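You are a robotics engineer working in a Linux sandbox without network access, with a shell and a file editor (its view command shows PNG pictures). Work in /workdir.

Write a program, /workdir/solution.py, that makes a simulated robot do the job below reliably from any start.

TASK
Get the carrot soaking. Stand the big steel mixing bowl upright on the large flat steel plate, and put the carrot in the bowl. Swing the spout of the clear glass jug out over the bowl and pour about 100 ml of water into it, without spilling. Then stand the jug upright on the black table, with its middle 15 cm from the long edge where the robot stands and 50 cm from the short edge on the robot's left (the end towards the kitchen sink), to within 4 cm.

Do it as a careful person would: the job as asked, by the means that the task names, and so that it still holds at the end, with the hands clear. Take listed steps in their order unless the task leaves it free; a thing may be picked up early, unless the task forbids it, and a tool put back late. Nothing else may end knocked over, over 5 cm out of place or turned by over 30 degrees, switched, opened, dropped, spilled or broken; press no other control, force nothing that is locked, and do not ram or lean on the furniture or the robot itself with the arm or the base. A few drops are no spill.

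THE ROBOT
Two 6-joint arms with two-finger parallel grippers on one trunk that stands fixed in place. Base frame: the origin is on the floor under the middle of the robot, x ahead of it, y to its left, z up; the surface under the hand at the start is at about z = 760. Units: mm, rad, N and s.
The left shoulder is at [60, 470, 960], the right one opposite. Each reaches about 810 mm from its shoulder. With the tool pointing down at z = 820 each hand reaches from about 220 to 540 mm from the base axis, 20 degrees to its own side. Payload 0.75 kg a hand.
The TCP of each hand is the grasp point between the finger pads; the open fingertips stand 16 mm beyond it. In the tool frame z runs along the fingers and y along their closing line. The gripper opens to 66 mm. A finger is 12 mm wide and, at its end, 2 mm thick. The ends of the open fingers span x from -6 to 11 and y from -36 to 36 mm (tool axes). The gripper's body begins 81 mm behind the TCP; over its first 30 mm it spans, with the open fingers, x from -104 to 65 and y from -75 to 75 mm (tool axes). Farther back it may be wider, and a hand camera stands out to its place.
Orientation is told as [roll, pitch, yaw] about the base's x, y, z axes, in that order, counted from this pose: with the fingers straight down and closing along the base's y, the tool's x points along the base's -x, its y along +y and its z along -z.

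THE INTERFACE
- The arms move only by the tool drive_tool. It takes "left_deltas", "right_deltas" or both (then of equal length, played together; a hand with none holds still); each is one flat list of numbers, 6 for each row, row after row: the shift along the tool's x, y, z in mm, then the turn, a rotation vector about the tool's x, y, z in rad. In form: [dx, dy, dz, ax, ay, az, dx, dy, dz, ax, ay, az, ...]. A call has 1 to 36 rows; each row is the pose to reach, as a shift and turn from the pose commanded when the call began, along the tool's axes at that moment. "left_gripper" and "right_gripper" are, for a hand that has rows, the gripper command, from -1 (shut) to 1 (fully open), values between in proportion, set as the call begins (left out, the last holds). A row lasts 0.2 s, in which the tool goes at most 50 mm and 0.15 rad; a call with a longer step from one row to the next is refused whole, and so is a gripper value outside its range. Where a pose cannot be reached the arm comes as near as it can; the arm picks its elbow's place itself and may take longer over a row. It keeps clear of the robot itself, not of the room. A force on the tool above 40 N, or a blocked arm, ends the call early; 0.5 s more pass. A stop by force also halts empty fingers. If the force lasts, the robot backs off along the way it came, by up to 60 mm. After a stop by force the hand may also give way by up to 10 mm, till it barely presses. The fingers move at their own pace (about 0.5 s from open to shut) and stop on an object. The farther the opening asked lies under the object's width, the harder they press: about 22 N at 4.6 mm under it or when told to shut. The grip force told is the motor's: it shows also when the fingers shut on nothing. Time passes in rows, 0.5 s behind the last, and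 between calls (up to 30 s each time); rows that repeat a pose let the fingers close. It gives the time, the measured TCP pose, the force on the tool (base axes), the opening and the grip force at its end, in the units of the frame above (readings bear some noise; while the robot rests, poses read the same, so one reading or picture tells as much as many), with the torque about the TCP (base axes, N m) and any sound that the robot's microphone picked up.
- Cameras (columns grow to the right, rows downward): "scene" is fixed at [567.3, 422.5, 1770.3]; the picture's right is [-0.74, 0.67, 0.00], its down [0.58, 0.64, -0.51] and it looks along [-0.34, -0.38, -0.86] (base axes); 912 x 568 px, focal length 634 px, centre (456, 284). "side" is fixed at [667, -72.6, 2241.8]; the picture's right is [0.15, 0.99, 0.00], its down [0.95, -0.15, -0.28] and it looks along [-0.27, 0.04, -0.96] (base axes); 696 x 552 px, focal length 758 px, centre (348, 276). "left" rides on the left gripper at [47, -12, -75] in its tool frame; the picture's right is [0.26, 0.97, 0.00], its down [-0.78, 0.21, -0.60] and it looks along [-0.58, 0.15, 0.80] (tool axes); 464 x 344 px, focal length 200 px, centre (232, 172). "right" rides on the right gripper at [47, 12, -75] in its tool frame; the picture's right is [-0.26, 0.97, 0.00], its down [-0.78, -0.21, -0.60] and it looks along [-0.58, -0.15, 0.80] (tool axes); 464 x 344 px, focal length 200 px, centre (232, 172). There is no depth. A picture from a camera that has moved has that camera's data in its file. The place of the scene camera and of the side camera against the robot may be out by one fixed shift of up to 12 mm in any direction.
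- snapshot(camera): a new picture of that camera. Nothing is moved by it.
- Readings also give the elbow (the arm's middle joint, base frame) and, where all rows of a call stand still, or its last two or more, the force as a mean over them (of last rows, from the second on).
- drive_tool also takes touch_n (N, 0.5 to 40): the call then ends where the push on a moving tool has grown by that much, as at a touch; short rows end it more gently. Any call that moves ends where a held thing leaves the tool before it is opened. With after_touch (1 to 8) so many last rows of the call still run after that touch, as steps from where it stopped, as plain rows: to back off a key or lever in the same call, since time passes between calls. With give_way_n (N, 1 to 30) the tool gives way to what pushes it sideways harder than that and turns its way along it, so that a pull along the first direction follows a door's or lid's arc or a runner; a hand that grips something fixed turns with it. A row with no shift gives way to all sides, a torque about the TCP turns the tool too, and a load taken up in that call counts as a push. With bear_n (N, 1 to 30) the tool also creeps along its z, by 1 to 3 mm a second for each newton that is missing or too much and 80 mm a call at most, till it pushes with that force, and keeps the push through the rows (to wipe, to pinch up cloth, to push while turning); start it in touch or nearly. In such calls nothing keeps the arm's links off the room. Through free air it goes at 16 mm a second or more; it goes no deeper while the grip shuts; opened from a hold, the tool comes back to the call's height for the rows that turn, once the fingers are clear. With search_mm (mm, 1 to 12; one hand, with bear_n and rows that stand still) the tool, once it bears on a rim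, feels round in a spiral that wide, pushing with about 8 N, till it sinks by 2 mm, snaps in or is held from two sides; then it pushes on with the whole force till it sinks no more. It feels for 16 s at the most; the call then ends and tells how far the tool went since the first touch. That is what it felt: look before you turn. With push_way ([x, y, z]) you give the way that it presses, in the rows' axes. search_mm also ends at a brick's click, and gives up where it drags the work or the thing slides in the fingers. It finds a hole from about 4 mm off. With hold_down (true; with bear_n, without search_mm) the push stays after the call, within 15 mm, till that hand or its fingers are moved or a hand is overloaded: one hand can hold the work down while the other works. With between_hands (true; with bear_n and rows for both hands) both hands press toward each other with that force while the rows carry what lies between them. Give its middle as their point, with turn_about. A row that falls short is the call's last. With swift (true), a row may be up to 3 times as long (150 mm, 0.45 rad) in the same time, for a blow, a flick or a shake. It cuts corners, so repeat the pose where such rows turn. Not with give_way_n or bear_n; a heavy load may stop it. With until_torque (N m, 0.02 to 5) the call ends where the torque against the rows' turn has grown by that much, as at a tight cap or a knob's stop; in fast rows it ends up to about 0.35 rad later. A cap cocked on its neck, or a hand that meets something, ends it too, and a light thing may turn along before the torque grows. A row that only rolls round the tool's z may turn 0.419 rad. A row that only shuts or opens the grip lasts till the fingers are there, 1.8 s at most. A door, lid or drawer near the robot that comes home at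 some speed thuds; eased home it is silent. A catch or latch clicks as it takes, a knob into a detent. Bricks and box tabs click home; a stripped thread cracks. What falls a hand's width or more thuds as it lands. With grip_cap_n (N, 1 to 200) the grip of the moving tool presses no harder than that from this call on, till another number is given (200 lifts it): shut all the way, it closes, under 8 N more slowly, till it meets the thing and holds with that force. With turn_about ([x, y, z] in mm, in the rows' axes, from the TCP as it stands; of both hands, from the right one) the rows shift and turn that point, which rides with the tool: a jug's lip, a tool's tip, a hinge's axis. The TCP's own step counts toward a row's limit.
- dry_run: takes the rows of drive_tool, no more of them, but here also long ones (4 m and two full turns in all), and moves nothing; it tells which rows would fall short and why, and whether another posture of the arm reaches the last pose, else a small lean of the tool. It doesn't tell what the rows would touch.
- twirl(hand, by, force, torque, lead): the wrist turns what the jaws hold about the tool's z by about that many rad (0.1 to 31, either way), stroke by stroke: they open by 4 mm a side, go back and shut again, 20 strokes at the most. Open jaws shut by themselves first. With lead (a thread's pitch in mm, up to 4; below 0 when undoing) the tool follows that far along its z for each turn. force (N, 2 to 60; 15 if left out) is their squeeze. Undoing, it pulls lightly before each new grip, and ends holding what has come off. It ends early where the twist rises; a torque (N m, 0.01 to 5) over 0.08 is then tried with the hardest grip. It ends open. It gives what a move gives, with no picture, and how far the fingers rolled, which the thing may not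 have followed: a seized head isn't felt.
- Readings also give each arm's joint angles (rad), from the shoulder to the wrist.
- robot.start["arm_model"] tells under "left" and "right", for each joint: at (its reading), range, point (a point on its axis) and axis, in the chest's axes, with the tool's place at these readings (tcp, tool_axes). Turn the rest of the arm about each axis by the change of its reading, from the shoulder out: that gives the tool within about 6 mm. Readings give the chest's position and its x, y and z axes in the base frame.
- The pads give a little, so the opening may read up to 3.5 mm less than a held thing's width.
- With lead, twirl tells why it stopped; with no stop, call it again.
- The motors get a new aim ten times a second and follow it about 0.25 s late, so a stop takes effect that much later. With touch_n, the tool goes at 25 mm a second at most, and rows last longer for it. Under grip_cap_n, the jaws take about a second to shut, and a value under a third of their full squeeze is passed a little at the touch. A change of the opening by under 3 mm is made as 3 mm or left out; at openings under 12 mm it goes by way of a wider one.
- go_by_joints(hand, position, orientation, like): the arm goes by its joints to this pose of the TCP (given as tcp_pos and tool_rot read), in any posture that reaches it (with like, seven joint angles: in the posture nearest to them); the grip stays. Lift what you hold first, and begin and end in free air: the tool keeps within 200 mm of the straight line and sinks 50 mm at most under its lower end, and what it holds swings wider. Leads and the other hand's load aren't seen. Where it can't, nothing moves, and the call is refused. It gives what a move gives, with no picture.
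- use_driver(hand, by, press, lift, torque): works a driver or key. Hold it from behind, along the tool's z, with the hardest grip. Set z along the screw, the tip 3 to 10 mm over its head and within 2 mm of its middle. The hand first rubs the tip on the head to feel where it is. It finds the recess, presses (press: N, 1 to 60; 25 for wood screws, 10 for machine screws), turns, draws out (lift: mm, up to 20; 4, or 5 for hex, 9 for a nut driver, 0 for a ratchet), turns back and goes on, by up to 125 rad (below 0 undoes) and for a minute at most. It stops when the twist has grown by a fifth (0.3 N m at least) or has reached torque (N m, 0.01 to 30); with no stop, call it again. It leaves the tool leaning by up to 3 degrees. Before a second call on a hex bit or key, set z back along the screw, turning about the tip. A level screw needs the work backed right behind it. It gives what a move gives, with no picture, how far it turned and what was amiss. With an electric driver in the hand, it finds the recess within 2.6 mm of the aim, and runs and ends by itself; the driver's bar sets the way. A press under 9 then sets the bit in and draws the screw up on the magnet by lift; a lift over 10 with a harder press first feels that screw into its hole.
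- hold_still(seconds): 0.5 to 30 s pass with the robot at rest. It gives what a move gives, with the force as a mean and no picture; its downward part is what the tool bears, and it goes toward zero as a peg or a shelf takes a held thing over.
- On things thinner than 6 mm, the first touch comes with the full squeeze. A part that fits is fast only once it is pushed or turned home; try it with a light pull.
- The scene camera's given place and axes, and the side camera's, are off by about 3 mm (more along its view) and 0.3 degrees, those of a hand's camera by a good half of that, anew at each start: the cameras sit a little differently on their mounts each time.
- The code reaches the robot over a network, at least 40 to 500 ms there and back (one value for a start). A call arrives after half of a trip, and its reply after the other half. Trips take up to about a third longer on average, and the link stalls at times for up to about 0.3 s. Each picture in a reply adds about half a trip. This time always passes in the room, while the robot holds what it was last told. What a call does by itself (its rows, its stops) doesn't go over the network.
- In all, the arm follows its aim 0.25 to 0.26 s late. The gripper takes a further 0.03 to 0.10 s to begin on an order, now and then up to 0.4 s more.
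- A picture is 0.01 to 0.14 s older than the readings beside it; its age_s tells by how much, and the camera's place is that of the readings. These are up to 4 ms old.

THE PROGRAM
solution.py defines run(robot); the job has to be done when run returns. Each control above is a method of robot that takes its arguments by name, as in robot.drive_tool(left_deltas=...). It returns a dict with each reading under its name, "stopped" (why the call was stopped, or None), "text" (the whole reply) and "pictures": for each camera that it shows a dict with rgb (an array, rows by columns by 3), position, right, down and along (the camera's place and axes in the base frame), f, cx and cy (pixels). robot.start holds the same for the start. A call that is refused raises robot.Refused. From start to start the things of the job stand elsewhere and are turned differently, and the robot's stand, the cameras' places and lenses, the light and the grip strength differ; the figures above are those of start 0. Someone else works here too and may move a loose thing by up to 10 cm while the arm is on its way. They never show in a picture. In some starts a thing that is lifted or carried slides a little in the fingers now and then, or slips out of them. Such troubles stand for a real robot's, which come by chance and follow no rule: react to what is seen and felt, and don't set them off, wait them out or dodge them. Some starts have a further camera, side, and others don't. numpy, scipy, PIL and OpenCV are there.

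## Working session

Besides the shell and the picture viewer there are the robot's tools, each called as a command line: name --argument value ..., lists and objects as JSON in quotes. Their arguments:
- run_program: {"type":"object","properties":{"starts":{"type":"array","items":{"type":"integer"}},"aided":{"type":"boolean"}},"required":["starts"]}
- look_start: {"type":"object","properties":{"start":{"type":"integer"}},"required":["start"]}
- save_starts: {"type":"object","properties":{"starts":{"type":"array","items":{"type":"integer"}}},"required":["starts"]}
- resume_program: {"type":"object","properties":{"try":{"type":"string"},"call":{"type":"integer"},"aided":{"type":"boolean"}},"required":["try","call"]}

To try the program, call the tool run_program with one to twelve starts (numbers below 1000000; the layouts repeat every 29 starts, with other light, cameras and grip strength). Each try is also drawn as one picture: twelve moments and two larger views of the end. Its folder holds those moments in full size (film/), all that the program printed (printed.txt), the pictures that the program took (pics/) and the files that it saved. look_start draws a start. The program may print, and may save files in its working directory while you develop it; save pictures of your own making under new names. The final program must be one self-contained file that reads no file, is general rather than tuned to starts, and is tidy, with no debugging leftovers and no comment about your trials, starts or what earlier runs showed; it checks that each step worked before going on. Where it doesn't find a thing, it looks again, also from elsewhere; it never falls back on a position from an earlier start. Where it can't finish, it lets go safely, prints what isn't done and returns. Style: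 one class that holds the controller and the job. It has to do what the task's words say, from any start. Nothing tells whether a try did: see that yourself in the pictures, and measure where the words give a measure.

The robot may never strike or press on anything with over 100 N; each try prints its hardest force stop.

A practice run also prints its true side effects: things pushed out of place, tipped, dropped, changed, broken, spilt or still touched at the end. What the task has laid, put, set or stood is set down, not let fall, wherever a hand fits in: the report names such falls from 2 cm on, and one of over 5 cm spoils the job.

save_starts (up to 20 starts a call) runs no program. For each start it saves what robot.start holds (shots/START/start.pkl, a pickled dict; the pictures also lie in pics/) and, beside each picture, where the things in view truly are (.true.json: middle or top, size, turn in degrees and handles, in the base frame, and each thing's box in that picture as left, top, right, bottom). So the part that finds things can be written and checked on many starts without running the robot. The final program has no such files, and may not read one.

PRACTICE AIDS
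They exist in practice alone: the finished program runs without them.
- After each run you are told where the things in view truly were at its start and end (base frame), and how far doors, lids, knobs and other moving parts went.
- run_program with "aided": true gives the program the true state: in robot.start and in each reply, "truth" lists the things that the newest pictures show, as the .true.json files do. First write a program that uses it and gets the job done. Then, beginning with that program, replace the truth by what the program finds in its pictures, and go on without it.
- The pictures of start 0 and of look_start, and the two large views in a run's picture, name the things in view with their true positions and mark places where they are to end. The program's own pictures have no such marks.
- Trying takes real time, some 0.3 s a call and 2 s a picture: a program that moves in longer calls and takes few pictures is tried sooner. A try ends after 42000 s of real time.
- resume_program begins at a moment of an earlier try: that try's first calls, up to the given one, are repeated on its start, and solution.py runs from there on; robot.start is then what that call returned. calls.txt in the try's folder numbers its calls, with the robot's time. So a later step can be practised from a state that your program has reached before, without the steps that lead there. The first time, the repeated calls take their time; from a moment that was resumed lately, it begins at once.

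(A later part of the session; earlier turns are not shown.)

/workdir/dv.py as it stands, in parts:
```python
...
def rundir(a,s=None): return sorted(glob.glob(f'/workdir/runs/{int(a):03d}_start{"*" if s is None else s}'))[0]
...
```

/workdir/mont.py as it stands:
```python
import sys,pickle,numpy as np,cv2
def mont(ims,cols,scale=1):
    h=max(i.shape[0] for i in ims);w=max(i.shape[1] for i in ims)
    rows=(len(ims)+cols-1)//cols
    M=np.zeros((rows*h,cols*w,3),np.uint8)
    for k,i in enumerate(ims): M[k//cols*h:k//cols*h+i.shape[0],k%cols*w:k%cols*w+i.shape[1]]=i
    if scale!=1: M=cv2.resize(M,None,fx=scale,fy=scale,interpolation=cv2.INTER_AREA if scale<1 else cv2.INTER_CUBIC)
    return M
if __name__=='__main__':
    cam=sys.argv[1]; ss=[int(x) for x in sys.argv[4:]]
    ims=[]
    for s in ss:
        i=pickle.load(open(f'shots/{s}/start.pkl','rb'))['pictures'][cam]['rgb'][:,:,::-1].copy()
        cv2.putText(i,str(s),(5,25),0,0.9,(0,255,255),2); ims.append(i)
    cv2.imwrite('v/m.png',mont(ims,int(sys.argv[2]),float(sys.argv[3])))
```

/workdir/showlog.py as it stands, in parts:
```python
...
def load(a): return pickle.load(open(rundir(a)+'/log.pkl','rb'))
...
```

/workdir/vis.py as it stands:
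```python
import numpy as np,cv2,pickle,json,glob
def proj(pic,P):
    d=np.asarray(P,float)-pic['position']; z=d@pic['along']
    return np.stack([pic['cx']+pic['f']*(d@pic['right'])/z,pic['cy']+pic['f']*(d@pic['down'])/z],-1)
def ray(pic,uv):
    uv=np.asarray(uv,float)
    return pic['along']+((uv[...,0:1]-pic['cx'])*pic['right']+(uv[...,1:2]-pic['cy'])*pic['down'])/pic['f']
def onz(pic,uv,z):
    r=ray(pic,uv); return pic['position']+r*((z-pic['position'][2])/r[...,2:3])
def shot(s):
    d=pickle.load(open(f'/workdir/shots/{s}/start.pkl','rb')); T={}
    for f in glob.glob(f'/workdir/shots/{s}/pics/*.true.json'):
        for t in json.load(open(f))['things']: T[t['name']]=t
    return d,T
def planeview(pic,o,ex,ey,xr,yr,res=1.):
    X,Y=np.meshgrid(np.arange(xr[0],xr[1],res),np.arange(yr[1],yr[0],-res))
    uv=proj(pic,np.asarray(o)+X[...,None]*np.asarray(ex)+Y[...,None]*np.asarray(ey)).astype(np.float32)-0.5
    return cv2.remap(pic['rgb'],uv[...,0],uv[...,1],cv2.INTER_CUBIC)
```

```bash
cd /workdir && ls && cat build.sh && cat src/1_head.py src/2_things.py
```

```text
__pycache__
build.sh
core.py
dv.py
fit.py
kin.py
lib.py
mont.py
pics
pour.py
prep.py
runs
shots
showlog.py
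solution.py
src
start0
t1.py
t10.py
t11.py
t12.py
t13.py
t14.py
t2.py
t3.py
t4.py
t5.py
t6.py
t7.py
t8.py
t9.py
tbl.py
v
vis.py
cat src/[0-9]_*.py > core.py
"""Get the carrot soaking: bowl on the plate, carrot in the bowl, 100 ml of water, jug to its place.

Lengths are in mm and angles in rad. The arms' readings are a few degrees off, so each thing is
measured with a hand camera right before the hand acts on it, and the result is looked at afterwards.
"""
from types import SimpleNamespace as Record

import cv2
import numpy as np
from scipy.interpolate import CubicSpline
from scipy.ndimage import gaussian_filter1d, map_coordinates
from scipy.spatial.transform import Rotation

# ---------------------------------------------------------------- geometry

X, Y, Z = np.eye(3)
FLAT = np.array([1.0, 1.0, 0.0])
DOWN = np.diag([-1.0, 1.0, -1.0])
DEG = np.pi / 180


def unit(v):
    return np.asarray(v, float) / np.linalg.norm(v)


def heading(angle):
    return np.array([np.cos(angle), np.sin(angle), 0.0])


def bearing(v):
    return np.arctan2(v[1], v[0])


def apart(a, b):
    """Distance between two points as seen from above."""
    return float(np.hypot(a[0] - b[0], a[1] - b[1]))


def at_height(point, z):
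    return np.array([point[0], point[1], z], float)


def turn(vector):
    return Rotation.from_rotvec(vector).as_matrix()


def turn_vector(matrix):
    return Rotation.from_matrix(matrix).as_rotvec()


def angle_between(a, b):
    return float(np.arccos(np.clip(unit(a) @ unit(b), -1, 1)))


def frame(z, x):
    """Axes (as columns) with z as given and x as near as can be to the given one."""
    z = unit(z)
    x = unit(x - z * (x @ z))
    return np.column_stack([x, np.cross(z, x), z])


def circle(radius, z=0.0, count=72):
    """Points of a level circle and the tangents there."""
    a = np.arange(count) * 2 * np.pi / count
    return np.c_[radius * np.cos(a), radius * np.sin(a), np.full(count, z)], np.c_[-np.sin(a), np.cos(a), 0 * a]


# ---------------------------------------------------------------- the things

TABLE = 760.0
TABLE_AREA = (np.array([190.0, -720.0]), np.array([560.0, 640.0]))
GOAL_FROM_EDGES = np.array([150.0, -500.0])
WANTED_ML = 100.0


def outline(rings, height, half_width=None, mouth=None):
    points, tangents = zip(*(circle(*ring) for ring in rings))
    return Record(points=np.vstack(points), tangents=np.vstack(tangents), height=height, half_width=half_width,
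                  mouth=mouth)


# A thing's place is the middle of what shows best: a steel rim, or the two white rings on the jug's neck.
PLATE = outline([(124.6, 0.0, 72), (113.4, -14.5, 48)], TABLE + 22)
BOWL = outline([(130.2, 0.0, 120)], TABLE + 121)
BOWL_WITH_FLOOR = outline([(130.2, 0.0, 120), (57.3, -118.0, 48)], BOWL.height, mouth=117.0)
JUG = outline([(47.7, -5.4, 60), (47.8, 5.4, 60)], TABLE + 192, half_width=2.0)
PLATE_THICKNESS = 4.0

# The bowl's inside as (height over its floor, radius).
BOWL_DEPTH = 118.0
BOWL_INSIDE = np.array([(0, 57.3), (10, 72), (25, 86), (50, 102), (80, 114), (118, 121)])

# The jug's wall as (height over the rings, radius), its handle as (distance from the axis, height).
JUG_WALL = np.array([(-192, 50), (-162, 58), (-122, 62), (-77, 56), (-52, 50), (-24, 45), (28, 50), (34, 60)])
JUG_HULL = np.vstack([circle(np.interp(z, *JUG_WALL.T), z, 24)[0] for z in np.linspace(-192, 34, 24)])
JUG_HANDLE = CubicSpline(np.arange(6), [(58, 6), (70, 7), (89, -2), (103, -20), (109, -42), (107, -67)])(
    np.linspace(0, 4, 24))
JUG_LIP = np.array([58.0, 0.0, 34.0])

# The carrot as (distance from where it is gripped towards its thick end, radius).
CARROT_LENGTH = 167.0
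CARROT_GRIP = 62.0
CARROT_BODY = np.array([(58, 16), (30, 16), (0, 14), (-50, 9), (-102, 3)])

# What the left hand's fingers cover in its camera's picture, open and shut; the right hand mirrors it.
OPEN_FINGERS = [[(0, 124), (170, 107), (171, 136), (72, 305), (20, 344), (0, 344)],
                [(288, 136), (304, 137), (410, 203), (464, 220), (464, 344), (328, 344), (316, 300)]]
SHUT_FINGERS = [[(0, 344), (60, 240), (62, 180), (100, 148), (160, 146), (226, 120), (245, 122), (270, 158),
                 (330, 190), (400, 195), (428, 235), (424, 290), (464, 344)]]
```

```bash
cd /workdir && cat src/3_vision.py src/4_arm.py
```

```text
# ---------------------------------------------------------------- pictures

def prepare(picture, fingers=()):
    """A picture with its camera's data, a grey copy and the pixels that no finger covers."""
    rgb = picture["rgb"].astype(np.float32)
    free = np.zeros(rgb.shape[:2], np.uint8)
    free[3:-3, 3:-3] = 1
    for outline in fingers:
        cv2.fillPoly(free, [np.int32(outline)], 0)
    axes = np.array([picture[k] for k in ("right", "down", "along")], float)
    return Record(rgb=rgb, grey=cv2.GaussianBlur(rgb.mean(2), (0, 0), 0.6), free=free, axes=axes,
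                  eye=np.array(picture["position"], float), f=picture["f"],
                  centre=np.array([picture["cx"], picture["cy"]]) - 0.5)


def project(view, points):
    """Pixels and depths of points."""
    local = (points - view.eye) @ view.axes.T
    depth = np.maximum(local[..., 2], 1.0)
    return view.centre + view.f * local[..., :2] / depth[..., None], depth


def cast(view, pixels, z):
    """Where the rays through pixels meet the level plane at height z."""
    xy = (np.asarray(pixels, float) - view.centre) / view.f
    rays = xy @ view.axes[:2] + view.axes[2]
    return view.eye + rays * (z - view.eye[2]) / np.minimum(rays[..., 2:], -1e-3)


def sample(image, pixels, order=1, mode="nearest"):
    return map_coordinates(image, [pixels[..., 1], pixels[..., 0]], order=order, mode=mode)


def in_sight(view, pixels):
    return sample(view.free, pixels, 0, "constant") > 0


def off_axis(view, points, middle):
    """How far from the middle of a level circle the sight lines to points pass through its plane."""
    crossing = cast(view, project(view, points)[0], middle[2])
    return np.linalg.norm(crossing - middle, axis=-1)


def hide(view, points, margin=3):
    """The view without what the hull of these points covers."""
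    free = view.free.copy()
    hull = cv2.convexHull(np.int32(np.clip(project(view, points)[0], -2000, 2000)))
    cv2.fillPoly(free, [hull], 0)
    cv2.polylines(free, [hull], True, 0, 2 * margin)
    return Record(**{**vars(view), "free": free})


def trace(view, points, tangents):
    """Pixels of a curve, its normals in the picture (outward for a circle seen from above) and depths."""
    pixels, depth = project(view, points)
    along = project(view, points + 0.1 * tangents)[0] - pixels
    along /= np.linalg.norm(along, axis=-1, keepdims=True) + 1e-9
    return pixels, np.stack([-along[..., 1], along[..., 0]], -1), depth


def contrast(view, pixels, normals, half_width, blur=1.0):
    """How much pixels look like the outer edge of a bright thing (half_width None) or like a bright band."""
    def fall(offset, span):
        inner = sample(view.grey, pixels + normals * (offset - span))
        outer = sample(view.grey, pixels + normals * (offset + span))
        return (inner - outer) / (0.5 * (inner + outer) + 25)

    if half_width is None:
        return fall(0.0, blur)
    span = np.maximum(0.5 * half_width, blur)
    half_width = np.maximum(half_width, span)
    one, other = fall(half_width, span), fall(-half_width, -span)
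    return 0.25 * (one + other) + 0.5 * np.minimum(one, other)


def fit_outline(view, shape, position, rot, reach=5.0, tilt_prior=3 * DEG, shift_prior=25.0):
    """Moves a shape's outline onto the picture: three shifts and two tilts.

    Gives the pose with its covariance, the share of the outline that is in sight and the share of that which fits.
    """
    change = np.zeros(5)
    stiffness = np.diag(0.5 / np.array([shift_prior] * 3 + [tilt_prior] * 2)) ** 2
    for span in (reach, 0.7 * reach, 0.5 * reach, 2.0, 2.0, 2.0):
        axes = turn([*change[3:], 0.0]) @ rot
        arms = shape.points @ axes.T
        points = position + change[:3] + arms
        pixels, normals, depth = trace(view, points, shape.tangents @ axes.T)
        seen = in_sight(view, pixels)
        if shape.mouth:
            seen &= (shape.points[:, 2] == 0) | (off_axis(view, points, position + change[:3]) < shape.mouth)
        scale = view.f / depth
        offsets = np.linspace(-1, 1, 33) * span * np.maximum(scale, 1.0)[:, None]
        half = None if shape.half_width is None else (shape.half_width * scale)[:, None, None]
        response = contrast(view, pixels[:, None] + normals[:, None] * offsets[..., None], normals[:, None], half)
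        best = np.argmax(response * (1 - 0.3 * np.linspace(-1, 1, 33) ** 2), axis=1)
        rows = np.arange(len(best))
        miss, strength = offsets[rows, best], np.clip(response[rows, best] / 0.25, 0, 1) * seen
        slope = (normals @ view.axes[:2] - np.outer((normals * (pixels - view.centre)).sum(1) / view.f, view.axes[2]))
        slope *= scale[:, None]
        jacobian = np.c_[slope, np.cross(arms, slope)[:, :2]]
        step, tolerance = np.zeros(5), np.maximum(0.6 * scale, 0.7)
        for softness in (8, 3, 1.5, 1):
            weight = 0.25 * strength / (1 + ((miss - jacobian @ step) / (softness * tolerance)) ** 2)
            normal = jacobian.T @ (weight[:, None] * jacobian) + stiffness
            step = np.linalg.solve(normal, jacobian.T @ (weight * miss) - stiffness @ change)
        change += step
    fits = (np.abs(miss - jacobian @ step) < 1.5 * tolerance) & (strength > 0.3)
    return Record(position=position + change[:3], rot=turn([*change[3:], 0.0]) @ rot,
                  spread=0.25 * np.linalg.inv(normal), seen=seen.mean(), fit=fits.sum() / max(seen.sum(), 1))


def search_outline(view, shape, near=None, within=0.0):
    """Looks for an upright thing all over the table, or around a place. Gives the best fit or None."""
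    low, high = (TABLE_AREA if near is None else (near[:2] - within, near[:2] + within))
    pitch = np.clip(2.2 * (view.eye[2] - shape.height) / view.f, 2.5, 6.0)
    height = shape.height if near is None else near[2]
    grid = np.stack(np.meshgrid(np.arange(low[0], high[0], pitch), np.arange(low[1], high[1], pitch),
                                height + np.array([-9.0, 3.0, 15.0])), -1).reshape(-1, 3)
    pixels = project(view, grid)[0]
    grid = grid[np.all(np.abs(pixels - view.centre) < view.centre + 50, axis=1)]
    if not len(grid):
        return None
    points, tangents = shape.points[::3], shape.tangents[::3]
    scores = []
    for part in np.array_split(grid, 1 + len(grid) // 4000):
        pixels, normals, depth = trace(view, part[:, None] + points, tangents)
        seen = in_sight(view, pixels)
        half = None if shape.half_width is None else shape.half_width * view.f / depth[..., None]
        response = np.tanh(contrast(view, pixels, normals, half, 1.8) / 0.3)
        scores.append((response * seen).sum(1) / (seen.sum(1) + 0.4 * len(points)))
    scores, fits = np.concatenate(scores), []
    for _ in range(4):
        place = grid[np.argmax(scores)]
        scores[np.linalg.norm(grid - place, axis=1) < 12] = -1
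        fits.append(fit_outline(view, shape, place, np.eye(3)))
    fits = [f for f in fits if abs(f.position[2] - height) < 32 and f.rot[2, 2] > np.cos(11 * DEG)]
    return max(fits, key=lambda f: f.fit * f.seen / (f.seen + 0.3), default=None)


def orange(view):
    """The pixels that have a carrot's colour."""
    hue, saturation, value = cv2.split(cv2.cvtColor(cv2.GaussianBlur(view.rgb, (0, 0), 0.7), cv2.COLOR_RGB2HSV))
    return np.uint8((hue > 4) & (hue < 32) & (saturation > 0.48) & (value > 95))


def find_carrot(view, z=TABLE + 14):
    """The orange patch of a carrot's build: where to grip it, the way to its thick end, and if it shows whole."""
    mask = cv2.morphologyEx(orange(view), cv2.MORPH_CLOSE, np.ones((3, 3), np.uint8)) & view.free
    count, labels = cv2.connectedComponents(mask)
    border, found = cv2.dilate(1 - view.free, np.ones((3, 3), np.uint8)) > 0, []
    for label in range(1, count):
        rows, columns = np.nonzero(labels == label)
        if len(rows) < 60:
            continue
        points = cast(view, np.c_[columns, rows], z)
        areas = project(view, points)[1] ** 3 / (view.f ** 2 * (view.eye[2] - z))
        middle = areas @ points / areas.sum()
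        way = np.linalg.eigh(np.cov(points.T, aweights=areas))[1][:, 2]
        along = (points - middle) @ way
        if along.max() > -along.min():
            way, along = -way, -along
        length = np.ptp(along)
        on_table = np.all(middle[:2] > TABLE_AREA[0]) and np.all(middle[:2] < TABLE_AREA[1])
        if on_table and 50 < length < 215 and 10 < areas.sum() / length < 38:
            whole = length > 135 and not border[rows, columns].any()
            grip = middle + way * ((along.max() + along.min() + CARROT_LENGTH) / 2 - CARROT_GRIP)
            found.append(Record(position=grip if whole else middle, way=way, whole=whole, area=areas.sum(),
                                length=length))
    return max(found, key=lambda carrot: carrot.area, default=None)


def handle_scores(view, jug):
    """For each whole degree of bearing, how much the picture shows the jug's handle there."""
    out = np.stack([heading(a * DEG) for a in range(360)])[:, None] @ jug.rot.T
    across = np.cross(jug.rot[:, 2], out)
    line = jug.position + out * JUG_HANDLE[:, :1] + JUG_HANDLE[:, 1:] * jug.rot[:, 2]
    pixels = [project(view, line + offset * across)[0] for offset in (-10.0, -5.0, 5.0, 10.0)]
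    a, b, c, d = (sample(view.grey, p) for p in pixels)
    seen = in_sight(view, pixels[0]) & in_sight(view, pixels[3])
    one, other = (np.tanh(4 * (inner - outer) / (0.5 * (inner + outer) + 25)) for inner, outer in ((b, a), (c, d)))
    band = np.minimum(one, other).clip(0) + 0.25 * (np.abs(one) + np.abs(other))
    return gaussian_filter1d((band * seen).sum(1) / (seen.sum(1) + 5), 1.5, mode="wrap")


# ---------------------------------------------------------------- the arms

HANDS = ("left", "right")
JOINTS = [0, 1, 3, 4, 5, 6]
WRIST = 200.0                # from the TCP back to the middle of the wrist
STRETCH = 565.0              # from shoulder to wrist; farther out, friction reads as a collision
STICTION = np.array([0.004, 0.013, 0.009, 0.004, 0.0055, 0.0045])   # how far each joint trails its command


def read_arm(start, hand):
    model, chest = start["arm_model"][hand], np.array(start["chest position"])
    axes = np.array(model["axis"])[JOINTS]
    return Record(at=np.array(model["at"])[JOINTS], limits=np.array(model["range"])[JOINTS],
                  points=np.array(model["point"])[JOINTS] + chest, axes=axes / np.linalg.norm(axes, axis=1)[:, None],
                  shoulder=np.array(model["point"][1]) + chest, tcp=np.array(model["tcp"]) + chest,
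                  rot=Rotation.from_matrix(np.array(model["tool_axes"]).T).as_matrix())


def forward(arm, joints):
    """The TCP's place and axes at these joint angles, and each joint's point and axis."""
    rot, shift, points, axes = np.eye(3), np.zeros(3), [], []
    for point, axis, angle in zip(arm.points, arm.axes, joints - arm.at):
        points.append(rot @ point + shift)
        axes.append(rot @ axis)
        step = cv2.Rodrigues(axis * angle)[0]
        shift, rot = shift + rot @ (point - step @ point), rot @ step
    return rot @ arm.tcp + shift, rot @ arm.rot, np.array(points), np.array(axes)


def inverse(arm, position, rot, joints):
    """Joint angles for a pose, starting from the given ones, and by how much they miss it."""
    for _ in range(40):
        now, axes_now, points, axes = forward(arm, joints)
        miss = np.r_[position - now, WRIST * turn_vector(rot @ axes_now.T)]
        if np.linalg.norm(miss) < 0.1:
            break
        jacobian = np.vstack([np.cross(axes, now - points).T, WRIST * axes.T])
        step = np.linalg.solve(jacobian.T @ jacobian + 30 * np.eye(6), jacobian.T @ miss)
        joints = np.clip(joints + step / max(1.0, np.abs(step).max() / 0.4), *arm.limits.T)
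    return joints, float(np.linalg.norm(miss))


def posture(arm, position, rot):
    """Joint angles for a pose with the elbow up and the wrist bent down, and by how much they miss it."""
    out = position - WRIST * rot[:, 2] - arm.shoulder
    swing = arm.axes[0, 2] * bearing(out)
    tries = [inverse(arm, position, rot, np.array([swing, 0.2, 1.5, 0.0, 1.4, roll])) for roll in (0.0, 2.1, -2.1)]
    return min(tries, key=lambda t: t[1] + 100 * (t[0][4] < 0) + 0.1 * abs(t[0][3]))


def offset_prior(arm):
    """Covariance of the joints' offsets: they turn the tool by some degrees but shift the TCP only a little."""
    tcp, _, points, axes = forward(arm, arm.at)
    to_joints = np.linalg.inv(np.vstack([np.cross(axes, tcp - points).T, axes.T]))
    return to_joints @ np.diag([4, 4, 7] + [2.5 * DEG] * 3) ** 2 @ to_joints.T + np.eye(6) * (0.2 * DEG) ** 2


def stretch(arm, position, rot):
    return float(np.linalg.norm(position - WRIST * rot[:, 2] - arm.shoulder))


def strides(start, end, step, swing):
    """How many rows lie between two poses if a row may shift by step and turn by swing."""
    return max(np.linalg.norm(end[0] - start[0]) / step, np.linalg.norm(turn_vector(end[1] @ start[1].T)) / swing)


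def between(start, end, step, swing):
    """The rows' poses on the straight way to the end."""
    (p0, r0), (p1, r1) = start, end
    rotation = turn_vector(r1 @ r0.T)
    shares = np.linspace(0, 1, 1 + max(1, int(np.ceil(strides(start, end, step, swing)))))[1:]
    return [(p0 + share * (p1 - p0), turn(share * rotation) @ r0) for share in shares]


def camera_pose(eye, target, tool_x, side):
    """The tool's pose that shows the target from there, in the part of the picture above the fingers."""
    sight = np.array([-0.25, 0.1 * side, 1.0])
    rot = frame(target - eye, tool_x) @ frame(sight, X).T
    return eye - rot @ np.array([47.0, -12.0 * side, -75.0]), rot
```

```bash
cd /workdir && cat src/5_ctl.py && cat solution.py && cat dv.py
```

```text
# ---------------------------------------------------------------- the controller and the job

class Trouble(Exception):
    """A step could not be done."""


class CarrotSoak:
    def __init__(self, robot):
        self.robot = robot
        self.state = robot.start
        self.read_arms = {hand: read_arm(robot.start, hand) for hand in HANDS}
        self.arms = {hand: read_arm(robot.start, hand) for hand in HANDS}
        self.doubt = {hand: offset_prior(self.arms[hand]) for hand in HANDS}
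        self.lead = {hand: np.zeros(6) for hand in HANDS}
        self.held = {}
        self.plate = self.bowl = self.jug = self.goal = None

    # ------------------------------------------------------------ moving

    def read_pose(self, hand):
        rot = Rotation.from_euler("xyz", self.state[f"{hand}_tool_rot"]).as_matrix() @ DOWN
        return np.array(self.state[f"{hand}_tcp_pos"], float), rot

    def joints(self, hand):
        read = np.array(self.state[f"{hand}_joint angles"])[JOINTS]
        return inverse(self.read_arms[hand], *self.read_pose(hand), read)[0]

    def pose(self, hand):
        """Where the tool is, with the joints' offsets that the pictures have shown so far."""
        return forward(self.arms[hand], self.joints(hand))[:2]

    def opening(self, hand):
        return self.state[f"{hand}_gripper_width"]

    def follow(self, hand, path, **options):
        """Drives through closely spaced poses, leading each joint by its stiction. False if the arm was stopped."""
        arm = self.arms[hand]
        for first in range(0, len(path), 34):
            joints, lead, rows = self.joints(hand), self.lead[hand], []
            origin, axes = forward(self.read_arms[hand], joints + lead)[:2]
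            for position, rot in path[first:first + 34]:
                ahead, miss = inverse(arm, position, rot, joints)
                if miss > 25:
                    raise Trouble(f"the {hand} hand can't reach {np.round(position)}")
                lead = np.clip(lead + np.clip(4 * (ahead - joints), -STICTION, STICTION), -STICTION, STICTION)
                joints = ahead
                position, rot = forward(self.read_arms[hand], joints + lead)[:2]
                rows += [*(axes.T @ (position - origin)), *turn_vector(axes.T @ rot)]
            self.state = self.robot.drive_tool(**{f"{hand}_deltas": [float(v) for v in rows]}, **options)
            self.lead[hand] = lead
            if self.state["stopped"]:
                self.lead[hand] = np.zeros(6)
                return False
        return True

    def move(self, hand, *poses, step=25.0, swing=0.1):
        """Goes through the poses on straight lines. False if the arm was stopped."""
        path, last = [], self.pose(hand)
        for pose in poses:
            path += between(last, pose, step, swing)
            last = pose
        return self.follow(hand, path)

    def travel(self, hand, position, rot, step=35.0, swing=0.12):
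        """Goes through free air by the joints, so that the wrist turns the way it can, and never sags."""
        arm = self.arms[hand]
        goal = posture(arm, position, rot)[0]
        for _ in range(3):
            joints, height, count = self.joints(hand), self.pose(hand)[0][2], 12
            for _ in range(2):
                path = []
                for share in np.linspace(0, 1, count + 1):
                    p, r = forward(arm, joints + share * (goal - joints))[:2]
                    path.append((at_height(p, max(p[2], height + share * (position[2] - height))), r))
                pace = max(strides(a, b, step, swing) for a, b in zip(path, path[1:]))
                count = max(1, int(np.ceil(count * pace)))
            if self.follow(hand, path[1:]):
                return
            step, swing = 0.6 * step, 0.6 * swing
        raise Trouble(f"the {hand} arm is held up on its way")

    def grip(self, hand, opening, rows=5):
        """Sets the fingers' opening in mm; 0 squeezes."""
        self.state = self.robot.drive_tool(**{f"{hand}_deltas": [0.0] * 6 * rows,
                                              f"{hand}_gripper": float(np.clip(opening / 33 - 1, -1, 1))})
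        if self.state["stopped"]:
            self.lead[hand] = np.zeros(6)

    def wait(self, seconds):
        self.state = self.robot.hold_still(seconds=seconds)

    # ------------------------------------------------------------ looking

    def look(self, hand):
        picture = dict(self.robot.snapshot(camera=hand)["pictures"][hand])
        (read, read_rot), (true, true_rot) = self.read_pose(hand), self.pose(hand)
        fix = true_rot @ read_rot.T
        picture["position"] = true + fix @ (np.array(picture["position"]) - read)
        for axis in ("right", "down", "along"):
            picture[axis] = fix @ picture[axis]
        fingers = OPEN_FINGERS if self.opening(hand) > 55 else SHUT_FINGERS
        return prepare(picture, [[(u if hand == "left" else 463 - u, v) for u, v in finger] for finger in fingers])

    def level(self, hand, view, fit, height):
        """Learns the joints' offsets from a thing that stands upright at a known height, and corrects view and fit."""
        if fit.fit < 0.8 or fit.seen < 0.45:
            return
        arm, joints = self.arms[hand], self.joints(hand)
        before, before_rot, points, axes = forward(arm, joints)
        effect = np.vstack([np.cross(axes, fit.position - points)[:, 2], axes.T[:2]])
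        error = np.r_[height - fit.position[2], np.cross(fit.rot[:, 2], Z)[:2]]
        spread = effect @ self.doubt[hand] @ effect.T + 4 * fit.spread[2:, 2:] + np.diag([3, 0.6 * DEG, 0.6 * DEG]) ** 2
        if error @ np.linalg.solve(spread, error) > 25:
            return
        gain = self.doubt[hand] @ effect.T @ np.linalg.inv(spread)
        self.doubt[hand] = self.doubt[hand] - gain @ effect @ self.doubt[hand]
        arm.at = arm.at - gain @ error
        after, after_rot = forward(arm, joints)[:2]
        fix = after_rot @ before_rot.T
        view.eye, view.axes = after + fix @ (view.eye - before), view.axes @ fix.T
        fit.position, fit.rot = after + fix @ (fit.position - before), fix @ fit.rot

    def hover(self, hand, spot, height, tool_x=-X):
        """Brings the camera over a spot, or as near to that as the arm reaches with ease."""
        arm = self.arms[hand]
        home = unit((arm.shoulder - spot) * FLAT)
        for back in range(0, 400, 10):
            eye = at_height(spot + back * home, max(height - 0.3 * back, 1120.0))
            pose = camera_pose(eye, spot, tool_x, 1 if hand == "left" else -1)
            if stretch(arm, *pose) < STRETCH - 15 and posture(arm, *pose)[1] < 20:
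                return self.travel(hand, *pose)
        raise Trouble(f"the {hand} camera can't get over {np.round(spot)}")

    def watch(self, hand, spot, bearings, away, height):
        """Brings the camera to one side of a spot, leaving the room above it to the other hand."""
        arm = self.arms[hand]
        for angle in bearings:
            pose = camera_pose(at_height(spot + away * heading(angle * DEG), height), spot, -heading(angle * DEG),
                               1 if hand == "left" else -1)
            if stretch(arm, *pose) < STRETCH - 10 and posture(arm, *pose)[1] < 1:
                break
        self.travel(hand, *pose)

    def park(self, hand):
        self.travel(hand, np.array([300.0, 480.0 if hand == "left" else -440.0, 1130.0]), DOWN)

    def spots(self, hand, guess):
        """Where to look for a thing: where it was last seen, then along the table within this hand's reach."""
        sweep = [np.array([350.0, y, TABLE]) for y in ((80, 330, -100, 500) if hand == "left" else (-200, -450, 30, -620))]
        return sweep if guess is None else [guess] + sorted(sweep, key=lambda spot: apart(spot, guess))

    def locate(self, hand, shape, name, guess, height):
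        """Finds a standing thing and measures it from above."""
        for spot in self.spots(hand, guess):
            for _ in range(3):
                self.hover(hand, at_height(spot, shape.height), height)
                view = self.look(hand)
                fit = search_outline(view, shape)
                if fit is None or fit.fit < 0.7 or fit.seen < 0.15:
                    break
                if fit.seen > 0.55 and apart(fit.position, spot) < 70:
                    if shape is BOWL:
                        fit = fit_outline(view, BOWL_WITH_FLOOR, fit.position, fit.rot)
                    on_plate = shape is BOWL and self.plate is not None and apart(fit.position, self.plate) < 80
                    self.level(hand, view, fit, shape.height + PLATE_THICKNESS * on_plate)
                    return view, fit
                spot = fit.position
        raise Trouble(f"I don't find the {name}")

import sys; sys.path.insert(0,'/workdir')
from core import *
import pickle
def run(robot):
    c=CarrotSoak(robot); log=[]
    def rec(tag,h,v,f=None): log.append(dict(tag=tag,h=h,v=v,f=f,truth=c.state.get('truth'),pose=c.pose(h)))
    v,f=c.locate('left',PLATE,'plate',None,1140); c.plate=f.position; rec('plate','left',v,f)
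    v,f=c.locate('left',JUG,'jug',c.plate+220*Y,1200); c.jug=f; rec('jug','left',v,f)
    a=np.argmax(handle_scores(v,f))*DEG; c.hover('left',f.position,1170,heading(a-122*DEG)); v=c.look('left'); f=search_outline(v,JUG,f.position,40); c.level('left',v,f,JUG.height); rec('jug2','left',v,f)
    c.hover('left',np.array([260,800,760.]),1120); rec('corner','left',c.look('left'))
    c.hover('left',np.array([260,800,760.]),1120,X); rec('corner2','left',c.look('left'))
    c.park('left')
    v,f=c.locate('right',BOWL,'bowl',None,1190); rec('bowl','right',v,f)
    c.hover('right',np.array([350,-450,760.]),1140); rec('carrot','right',c.look('right'))
    c.grip('right',0); print(c.state['right_grasp_force'])
    pickle.dump(log,open('log.pkl','wb'))
from core import *
import core,pickle,json,glob,time
from vis import shot
from mont import mont
def view_of(pic,cam):
    f=[] if cam not in('left','right') else [np.array(o)*[1 if cam=='left' else -1,1]+[0 if cam=='left' else 463,0] for o in OPEN_FINGERS]
    return prepare(pic,f)
def paint(v,sets,sc=2,crop=None):
    im=cv2.resize(np.clip(v.rgb,0,255).astype(np.uint8)[:,:,::-1].copy(),None,fx=sc,fy=sc,interpolation=cv2.INTER_CUBIC)
    for P,col in sets:
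        uv,d=project(v,P)
        for (u,w),k in zip(uv,d):
            if k>5 and abs(u)<3000 and abs(w)<3000: cv2.circle(im,(int(((u+0.5)*sc-0.5)*16),int(((w+0.5)*sc-0.5)*16)),16,col,-1,cv2.LINE_AA,4)
    return im
def pts(shape,f): return f.position+shape.points@f.rot.T
def T_(T,n): return [v for k,v in T.items() if n in k][0]
def rundir(a,s=None): return sorted(glob.glob(f'/workdir/runs/{int(a):03d}_start{"*" if s is None else s}'))[0]
def loadpic(path):
    p=json.load(open(path[:-4]+'.json')); p['rgb']=cv2.imread(path)[:,:,::-1].copy(); return view_of(p,path[:-4].split('_')[-1])
def label(im,t): cv2.putText(im,str(t),(5,18),0,0.6,(0,255,255),2); return im
np.set_printoptions(suppress=True,precision=1,linewidth=200)
```

```bash
cd /workdir && cat > a1.py <<'E'
from dv import *
for s in (10,18,2,4,6,27,25,3):
    L=pickle.load(open(rundir(15,s)+'/log.pkl','rb'))
    T={}
    for e in L:
        tr=e['truth']
        if tr:
            for t in (tr if isinstance(tr,list) else tr.values()):
                T[t['name']]=t
    if s==10: print(T)
    break
E
python a1.py; cat pour.py; cat tbl.py
```

```text
{'steel mixing bowl': {'name': 'steel mixing bowl', 'centre': [360.0, -200.0, 822.0], 'size': [260.0, 256.0, 125.0], 'yaw': 90.0, 'tilt': 0, 'foot_top_z': [760.0, 885.0]}, 'large steel plate': {'name': 'large steel plate', 'centre': [370.0, 70.0, 772.0], 'size': [250.0, 246.0, 24.0], 'yaw': 90.0, 'tilt': 0, 'foot_top_z': [760.0, 784.0]}, 'carrot': {'name': 'carrot', 'centre': [365.0, -512.0, 776.0], 'size': [167.0, 33.0, 32.0], 'yaw': -48.0, 'tilt': 0, 'foot_top_z': [760.0, 792.0]}, 'glass jug': {'name': 'glass jug', 'centre': [386.0, 285.0, 873.0], 'size': [179.0, 124.0, 226.0], 'yaw': -180.0, 'tilt': 0, 'foot_top_z': [760.0, 986.0]}, 'black glass table': {'name': 'black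 glass table', 'top': [350.0, -100.0, 760.0], 'size': [1220.0, 230.0], 'yaw': 90.0}, 'small burner knob': {'name': 'small burner knob', 'centre': [510.0, 163.0, 843.0], 'handles': [[501.0, 163.0, 843.0]], 'moves': 'turns', 'axis': [-1.0, 0.0, 0.0], 'pivot': [520.0, 163.0, 843.0], 'now': 0.0, 'shut_open': [0.0, 160.0]}, 'big burner knob': {'name': 'big burner knob', 'centre': [510.0, -197.0, 843.0], 'handles': [[501.0, -197.0, 843.0]], 'moves': 'turns', 'axis': [-1.0, 0.0, 0.0], 'pivot': [520.0, -197.0, 843.0], 'now': 0.0, 'shut_open': [0.0, 160.0]}, 'banana leaf': {'name': 'banana leaf', 'centre': [659.0, -197.0, 950.0], 'corners': [[598.0, -95.0, 959.0], [616.0, -308.0, 958.0], [721.0, -299.0, 954.0], [702.0, -86.0, 955.0]], 'top_z': 959.0, 'own_corners': [[721.0, -299.0, 954.0], [702.0, -86.0, 955.0], [598.0, -95.0, 959.0], [616.0, -308.0, 958.0]], 'lies_open': 1.0}, 'white plate': {'name': 'white plate', 'centre': [685.0, -197.0, 944.0], 'size': [230.0, 230.0, 22.0], 'yaw': 90.0, 'tilt': 0, 'foot_top_z': [933.0, 955.0]}, 'beetroot idli': {'name': 'beetroot idli', 'centre': [714.0, -26.0, 910.0], 'corners': [[689.0, -10.0, 913.0], [695.0, -50.0, 910.0], [742.0, -37.0, 908.0], [728.0, 2.0, 910.0]], 'top_z': 922.0}, 'steel spoon': {'name': 'steel spoon', 'centre': [734.0, -272.0, 953.0], 'size': [135.0, 27.0, 7.0], 'yaw': 92.0, 'tilt': 8, 'foot_top_z': [939.0, 966.0]}, 'batter tub': {'name': 'batter tub', 'centre': [555.0, -475.0, 813.0], 'size': [136.0, 133.0, 106.0], 'yaw': 90.0, 'tilt': 0, 'foot_top_z': [760.0, 866.0]}, 'idli stand': {'name': 'idli stand', 'centre': [765.0, -17.0, 926.0], 'size': [176.0, 176.0, 83.0], 'yaw': 90.0, 'tilt': 0, 'foot_top_z': [885.0, 968.0]}, 'idli pot lid': {'name': 'idli pot lid', 'centre': [578.0, 470.0, 909.0], 'size': [196.0, 196.0,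 69.0], 'yaw': 90.0, 'tilt': 0, 'foot_top_z': [875.0, 944.0]}, 'idli pot': {'name': 'idli pot', 'centre': [578.0, 470.0, 821.0], 'size': [268.0, 181.0, 122.0], 'yaw': 118.0, 'tilt': 0, 'foot_top_z': [760.0, 882.0], 'handles': [[636.0, 361.0, 860.0], [520.0, 579.0, 860.0]]}, 'cauliflower': {'name': 'cauliflower', 'centre': [330.0, 615.0, 826.0], 'size': [156.0, 156.0, 132.0], 'yaw': 90.0, 'tilt': 0, 'foot_top_z': [760.0, 892.0]}, 'beetroot': {'name': 'beetroot', 'centre': [300.0, 780.0, 793.0], 'size': [98.0, 68.0, 66.0], 'yaw': 110.0, 'tilt': 0, 'foot_top_z': [760.0, 826.0]}, 'green pan': {'name': 'green pan', 'centre': [589.0, 731.0, 797.0], 'size': [387.0, 221.0, 74.0], 'yaw': 174.0, 'tilt': 0, 'foot_top_z': [760.0, 834.0]}, 'idli dish': {'name': 'idli dish', 'centre': [545.0, -625.0, 778.0], 'size': [112.0, 109.0, 37.0], 'yaw': 90.0, 'tilt': 0, 'foot_top_z': [760.0, 797.0]}, 'canister lid': {'name': 'canister lid', 'centre': [560.0, -750.0, 832.0], 'size': [67.0, 65.0, 19.0], 'yaw': 90.0, 'tilt': 0, 'foot_top_z': [822.0, 841.0]}, 'beetroot piece': {'name': 'beetroot piece', 'centre': [700.0, -480.0, 773.0], 'size': [19.0, 20.0, 19.0], 'yaw': -178.0, 'tilt': 0, 'foot_top_z': [764.0, 783.0]}}
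from prep import *
def graspJ(sg,flip,gam=26,zg=182,lean=5):
    g=np.radians(gam); u=np.array([-np.cos(g),sg*np.sin(g),0]); t=np.array([-np.sin(g),-sg*np.cos(g),0])
    l=np.radians(lean); z=-Z*np.cos(l)-u*np.sin(l)
    return 44.5*u+zg*Z,frame(z,-t*flip)
_prof=np.array([(50,0),(58,30),(62,70),(56,115),(50,140),(45,168),(50,220)])
_a=np.arange(24)*np.pi/12; _zz=np.arange(0,221,10.); _rr=np.interp(_zz,_prof[:,1],_prof[:,0])
HULL=np.array([(r*np.cos(x),r*np.sin(x),z) for r,z in zip(_rr,_zz) for x in _a]+[LIP]+[(0,0,0),(25,0,0),(-25,0,0)])
def tiltR(d,th,beta): return rv(np.cross(Z,d)*th)@np.column_stack([d,np.cross(Z,d),Z])@Rz(beta)
def lift(o,RJ,B,clear):
    W=o+HULL@RJ.T; rad=np.hypot(*(W-B)[:,:2].T)
    need=np.maximum(889+clear-np.maximum(rad-150,0)*1.5,810)-W[:,2]
    return o+Z*need.max()
def jugpose(B,d,th,beta,G,Rg,W0,off=-25,clear=25):
    t0=np.radians(62); RJ=tiltR(d,th,beta); wj=G-200*Rg[:,2]
    if th>=t0: return lift(B+d*off-RJ@LIP,RJ,B,clear),RJ
    o1,R1=jugpose(B,d,t0,beta,G,Rg,W0,off,clear); W1=o1+R1@wj; k=th/t0
    W=W0+(W1-W0)*k
    return lift(W-RJ@wj,RJ,B,clear+15*(1-k)),RJ
def jgrasp(c,sg=1,flip=1,h='left',**kw):
    o,ex=jugframe(c.truth('jug')); RJ=np.column_stack([ex,np.cross(Z,ex),Z])
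    G,Rg=graspJ(sg,flip,**kw); R=RJ@Rg
    look=o+Z*300+R[:,0]*30
    c.move(h,look,R,grip=1); pic=c.snap(h,'look'); o2,R2,sc=ring_fit(pic,o,RJ); d=o2+R2@[0,0,192]-o-[0,0,192]; print('corr',d,sc)
    Gw=o+d*0.7+RJ@G
    c.move(h,Gw-R[:,2]*70,R,grip=0.0); c.snap(h,'pre'); c.move(h,Gw,R,step=10); c.err(h,Gw,R); c.snap(h,'at'); print(tr(c,'jug'))
    c.grip(h,-1,n=6); c.err(h,Gw,R);c.snap(h,'shut'); print(tr(c,'jug'))
    return G,Rg,Gw,R
if __name__=='__main__':
  d0,T=shot(0); A=Arm(d0,'left')
  for B in [(370,70),(355,1),(420,70),(331,180),(400,-40)]:
    B=np.array([*B,764.])
    for az in (70,80,90,):
      for sg,flip in((1,1),(-1,-1)):
            G,Rg=graspJ(sg,flip); beta=sg*np.radians(18)
            P=[jugpose(B,dirv(np.radians(az)),th,beta,G,Rg,np.array([350,B[1]+200,0.])) for th in np.radians(np.arange(0,96,5))]
            P=[(o+R@G,R@Rg) for o,R in P]
            q,e=A.ik(*P[0],[0.8,0.3,1,0,1.8,0.5]); Q=[];E=[];W=[]
            for p,R in P:
                q,e=A.ik(p,R,q); Q.append(q);E.append(e);W.append(np.linalg.norm(p-200*R[:,2]-A.pt[1]))
            Q=np.array(Q)
            print(B[:2],az,sg,flip,'err %.0f'%max(E),'W %.0f-%.0f'%(min(W),max(W)),np.round(Q[0],2),np.round(Q[17],2),'min q4 %.2f'%Q[:,4].min(),np.round(P[17][0]),np.round(P[17][1][:,0],2))
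def aim(h,campos,target,top,off=0.33):
    # camera at campos, target seen `off` rad above the picture's middle; tool +x towards `top`
    pc,Rc=CAM[h]; Rc=Rot.from_matrix(Rc).as_matrix(); v=Rc@[0,-np.sin(off),np.cos(off)]
    R=frame(np.array(target,float)-campos,top)@frame(v,[1,0,0]).T
    return campos-R@pc,R
import json,pickle,glob,numpy as np
for s in range(40):
    d=pickle.load(open(f'shots/{s}/start.pkl','rb'))
    T={}
    for f in glob.glob(f'shots/{s}/pics/*.true.json'):
        for t in json.load(open(f))['things']: T[t['name']]=t
    def g(n):
        t=T.get(n)
        if not t: return n+' none'
        return f"{[int(x) for x in t.get('centre',t.get('top'))]} {[int(x) for x in t.get('size',[])]} y{int(t.get('yaw',0))}"
    print(s,'B',g('steel mixing bowl'),'P',g('large steel plate'),'C',g('carrot'),'J',g('glass jug'),'T',g('black glass table'), T.get('small burner knob',{}).get('centre'), list(d['pictures']))
print()
for s in range(40):
    d=pickle.load(open(f'shots/{s}/start.pkl','rb'))
    p=d['pictures']
    print(s,d['left_tcp_pos'],d['right_tcp_pos'],d['chest position'],p['scene']['position'],p['scene']['f'],p['scene']['along'],p['scene']['rgb'].shape,p['side']['position'] if 'side' in p else None,p['left']['f'],p['left']['rgb'].shape)
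```

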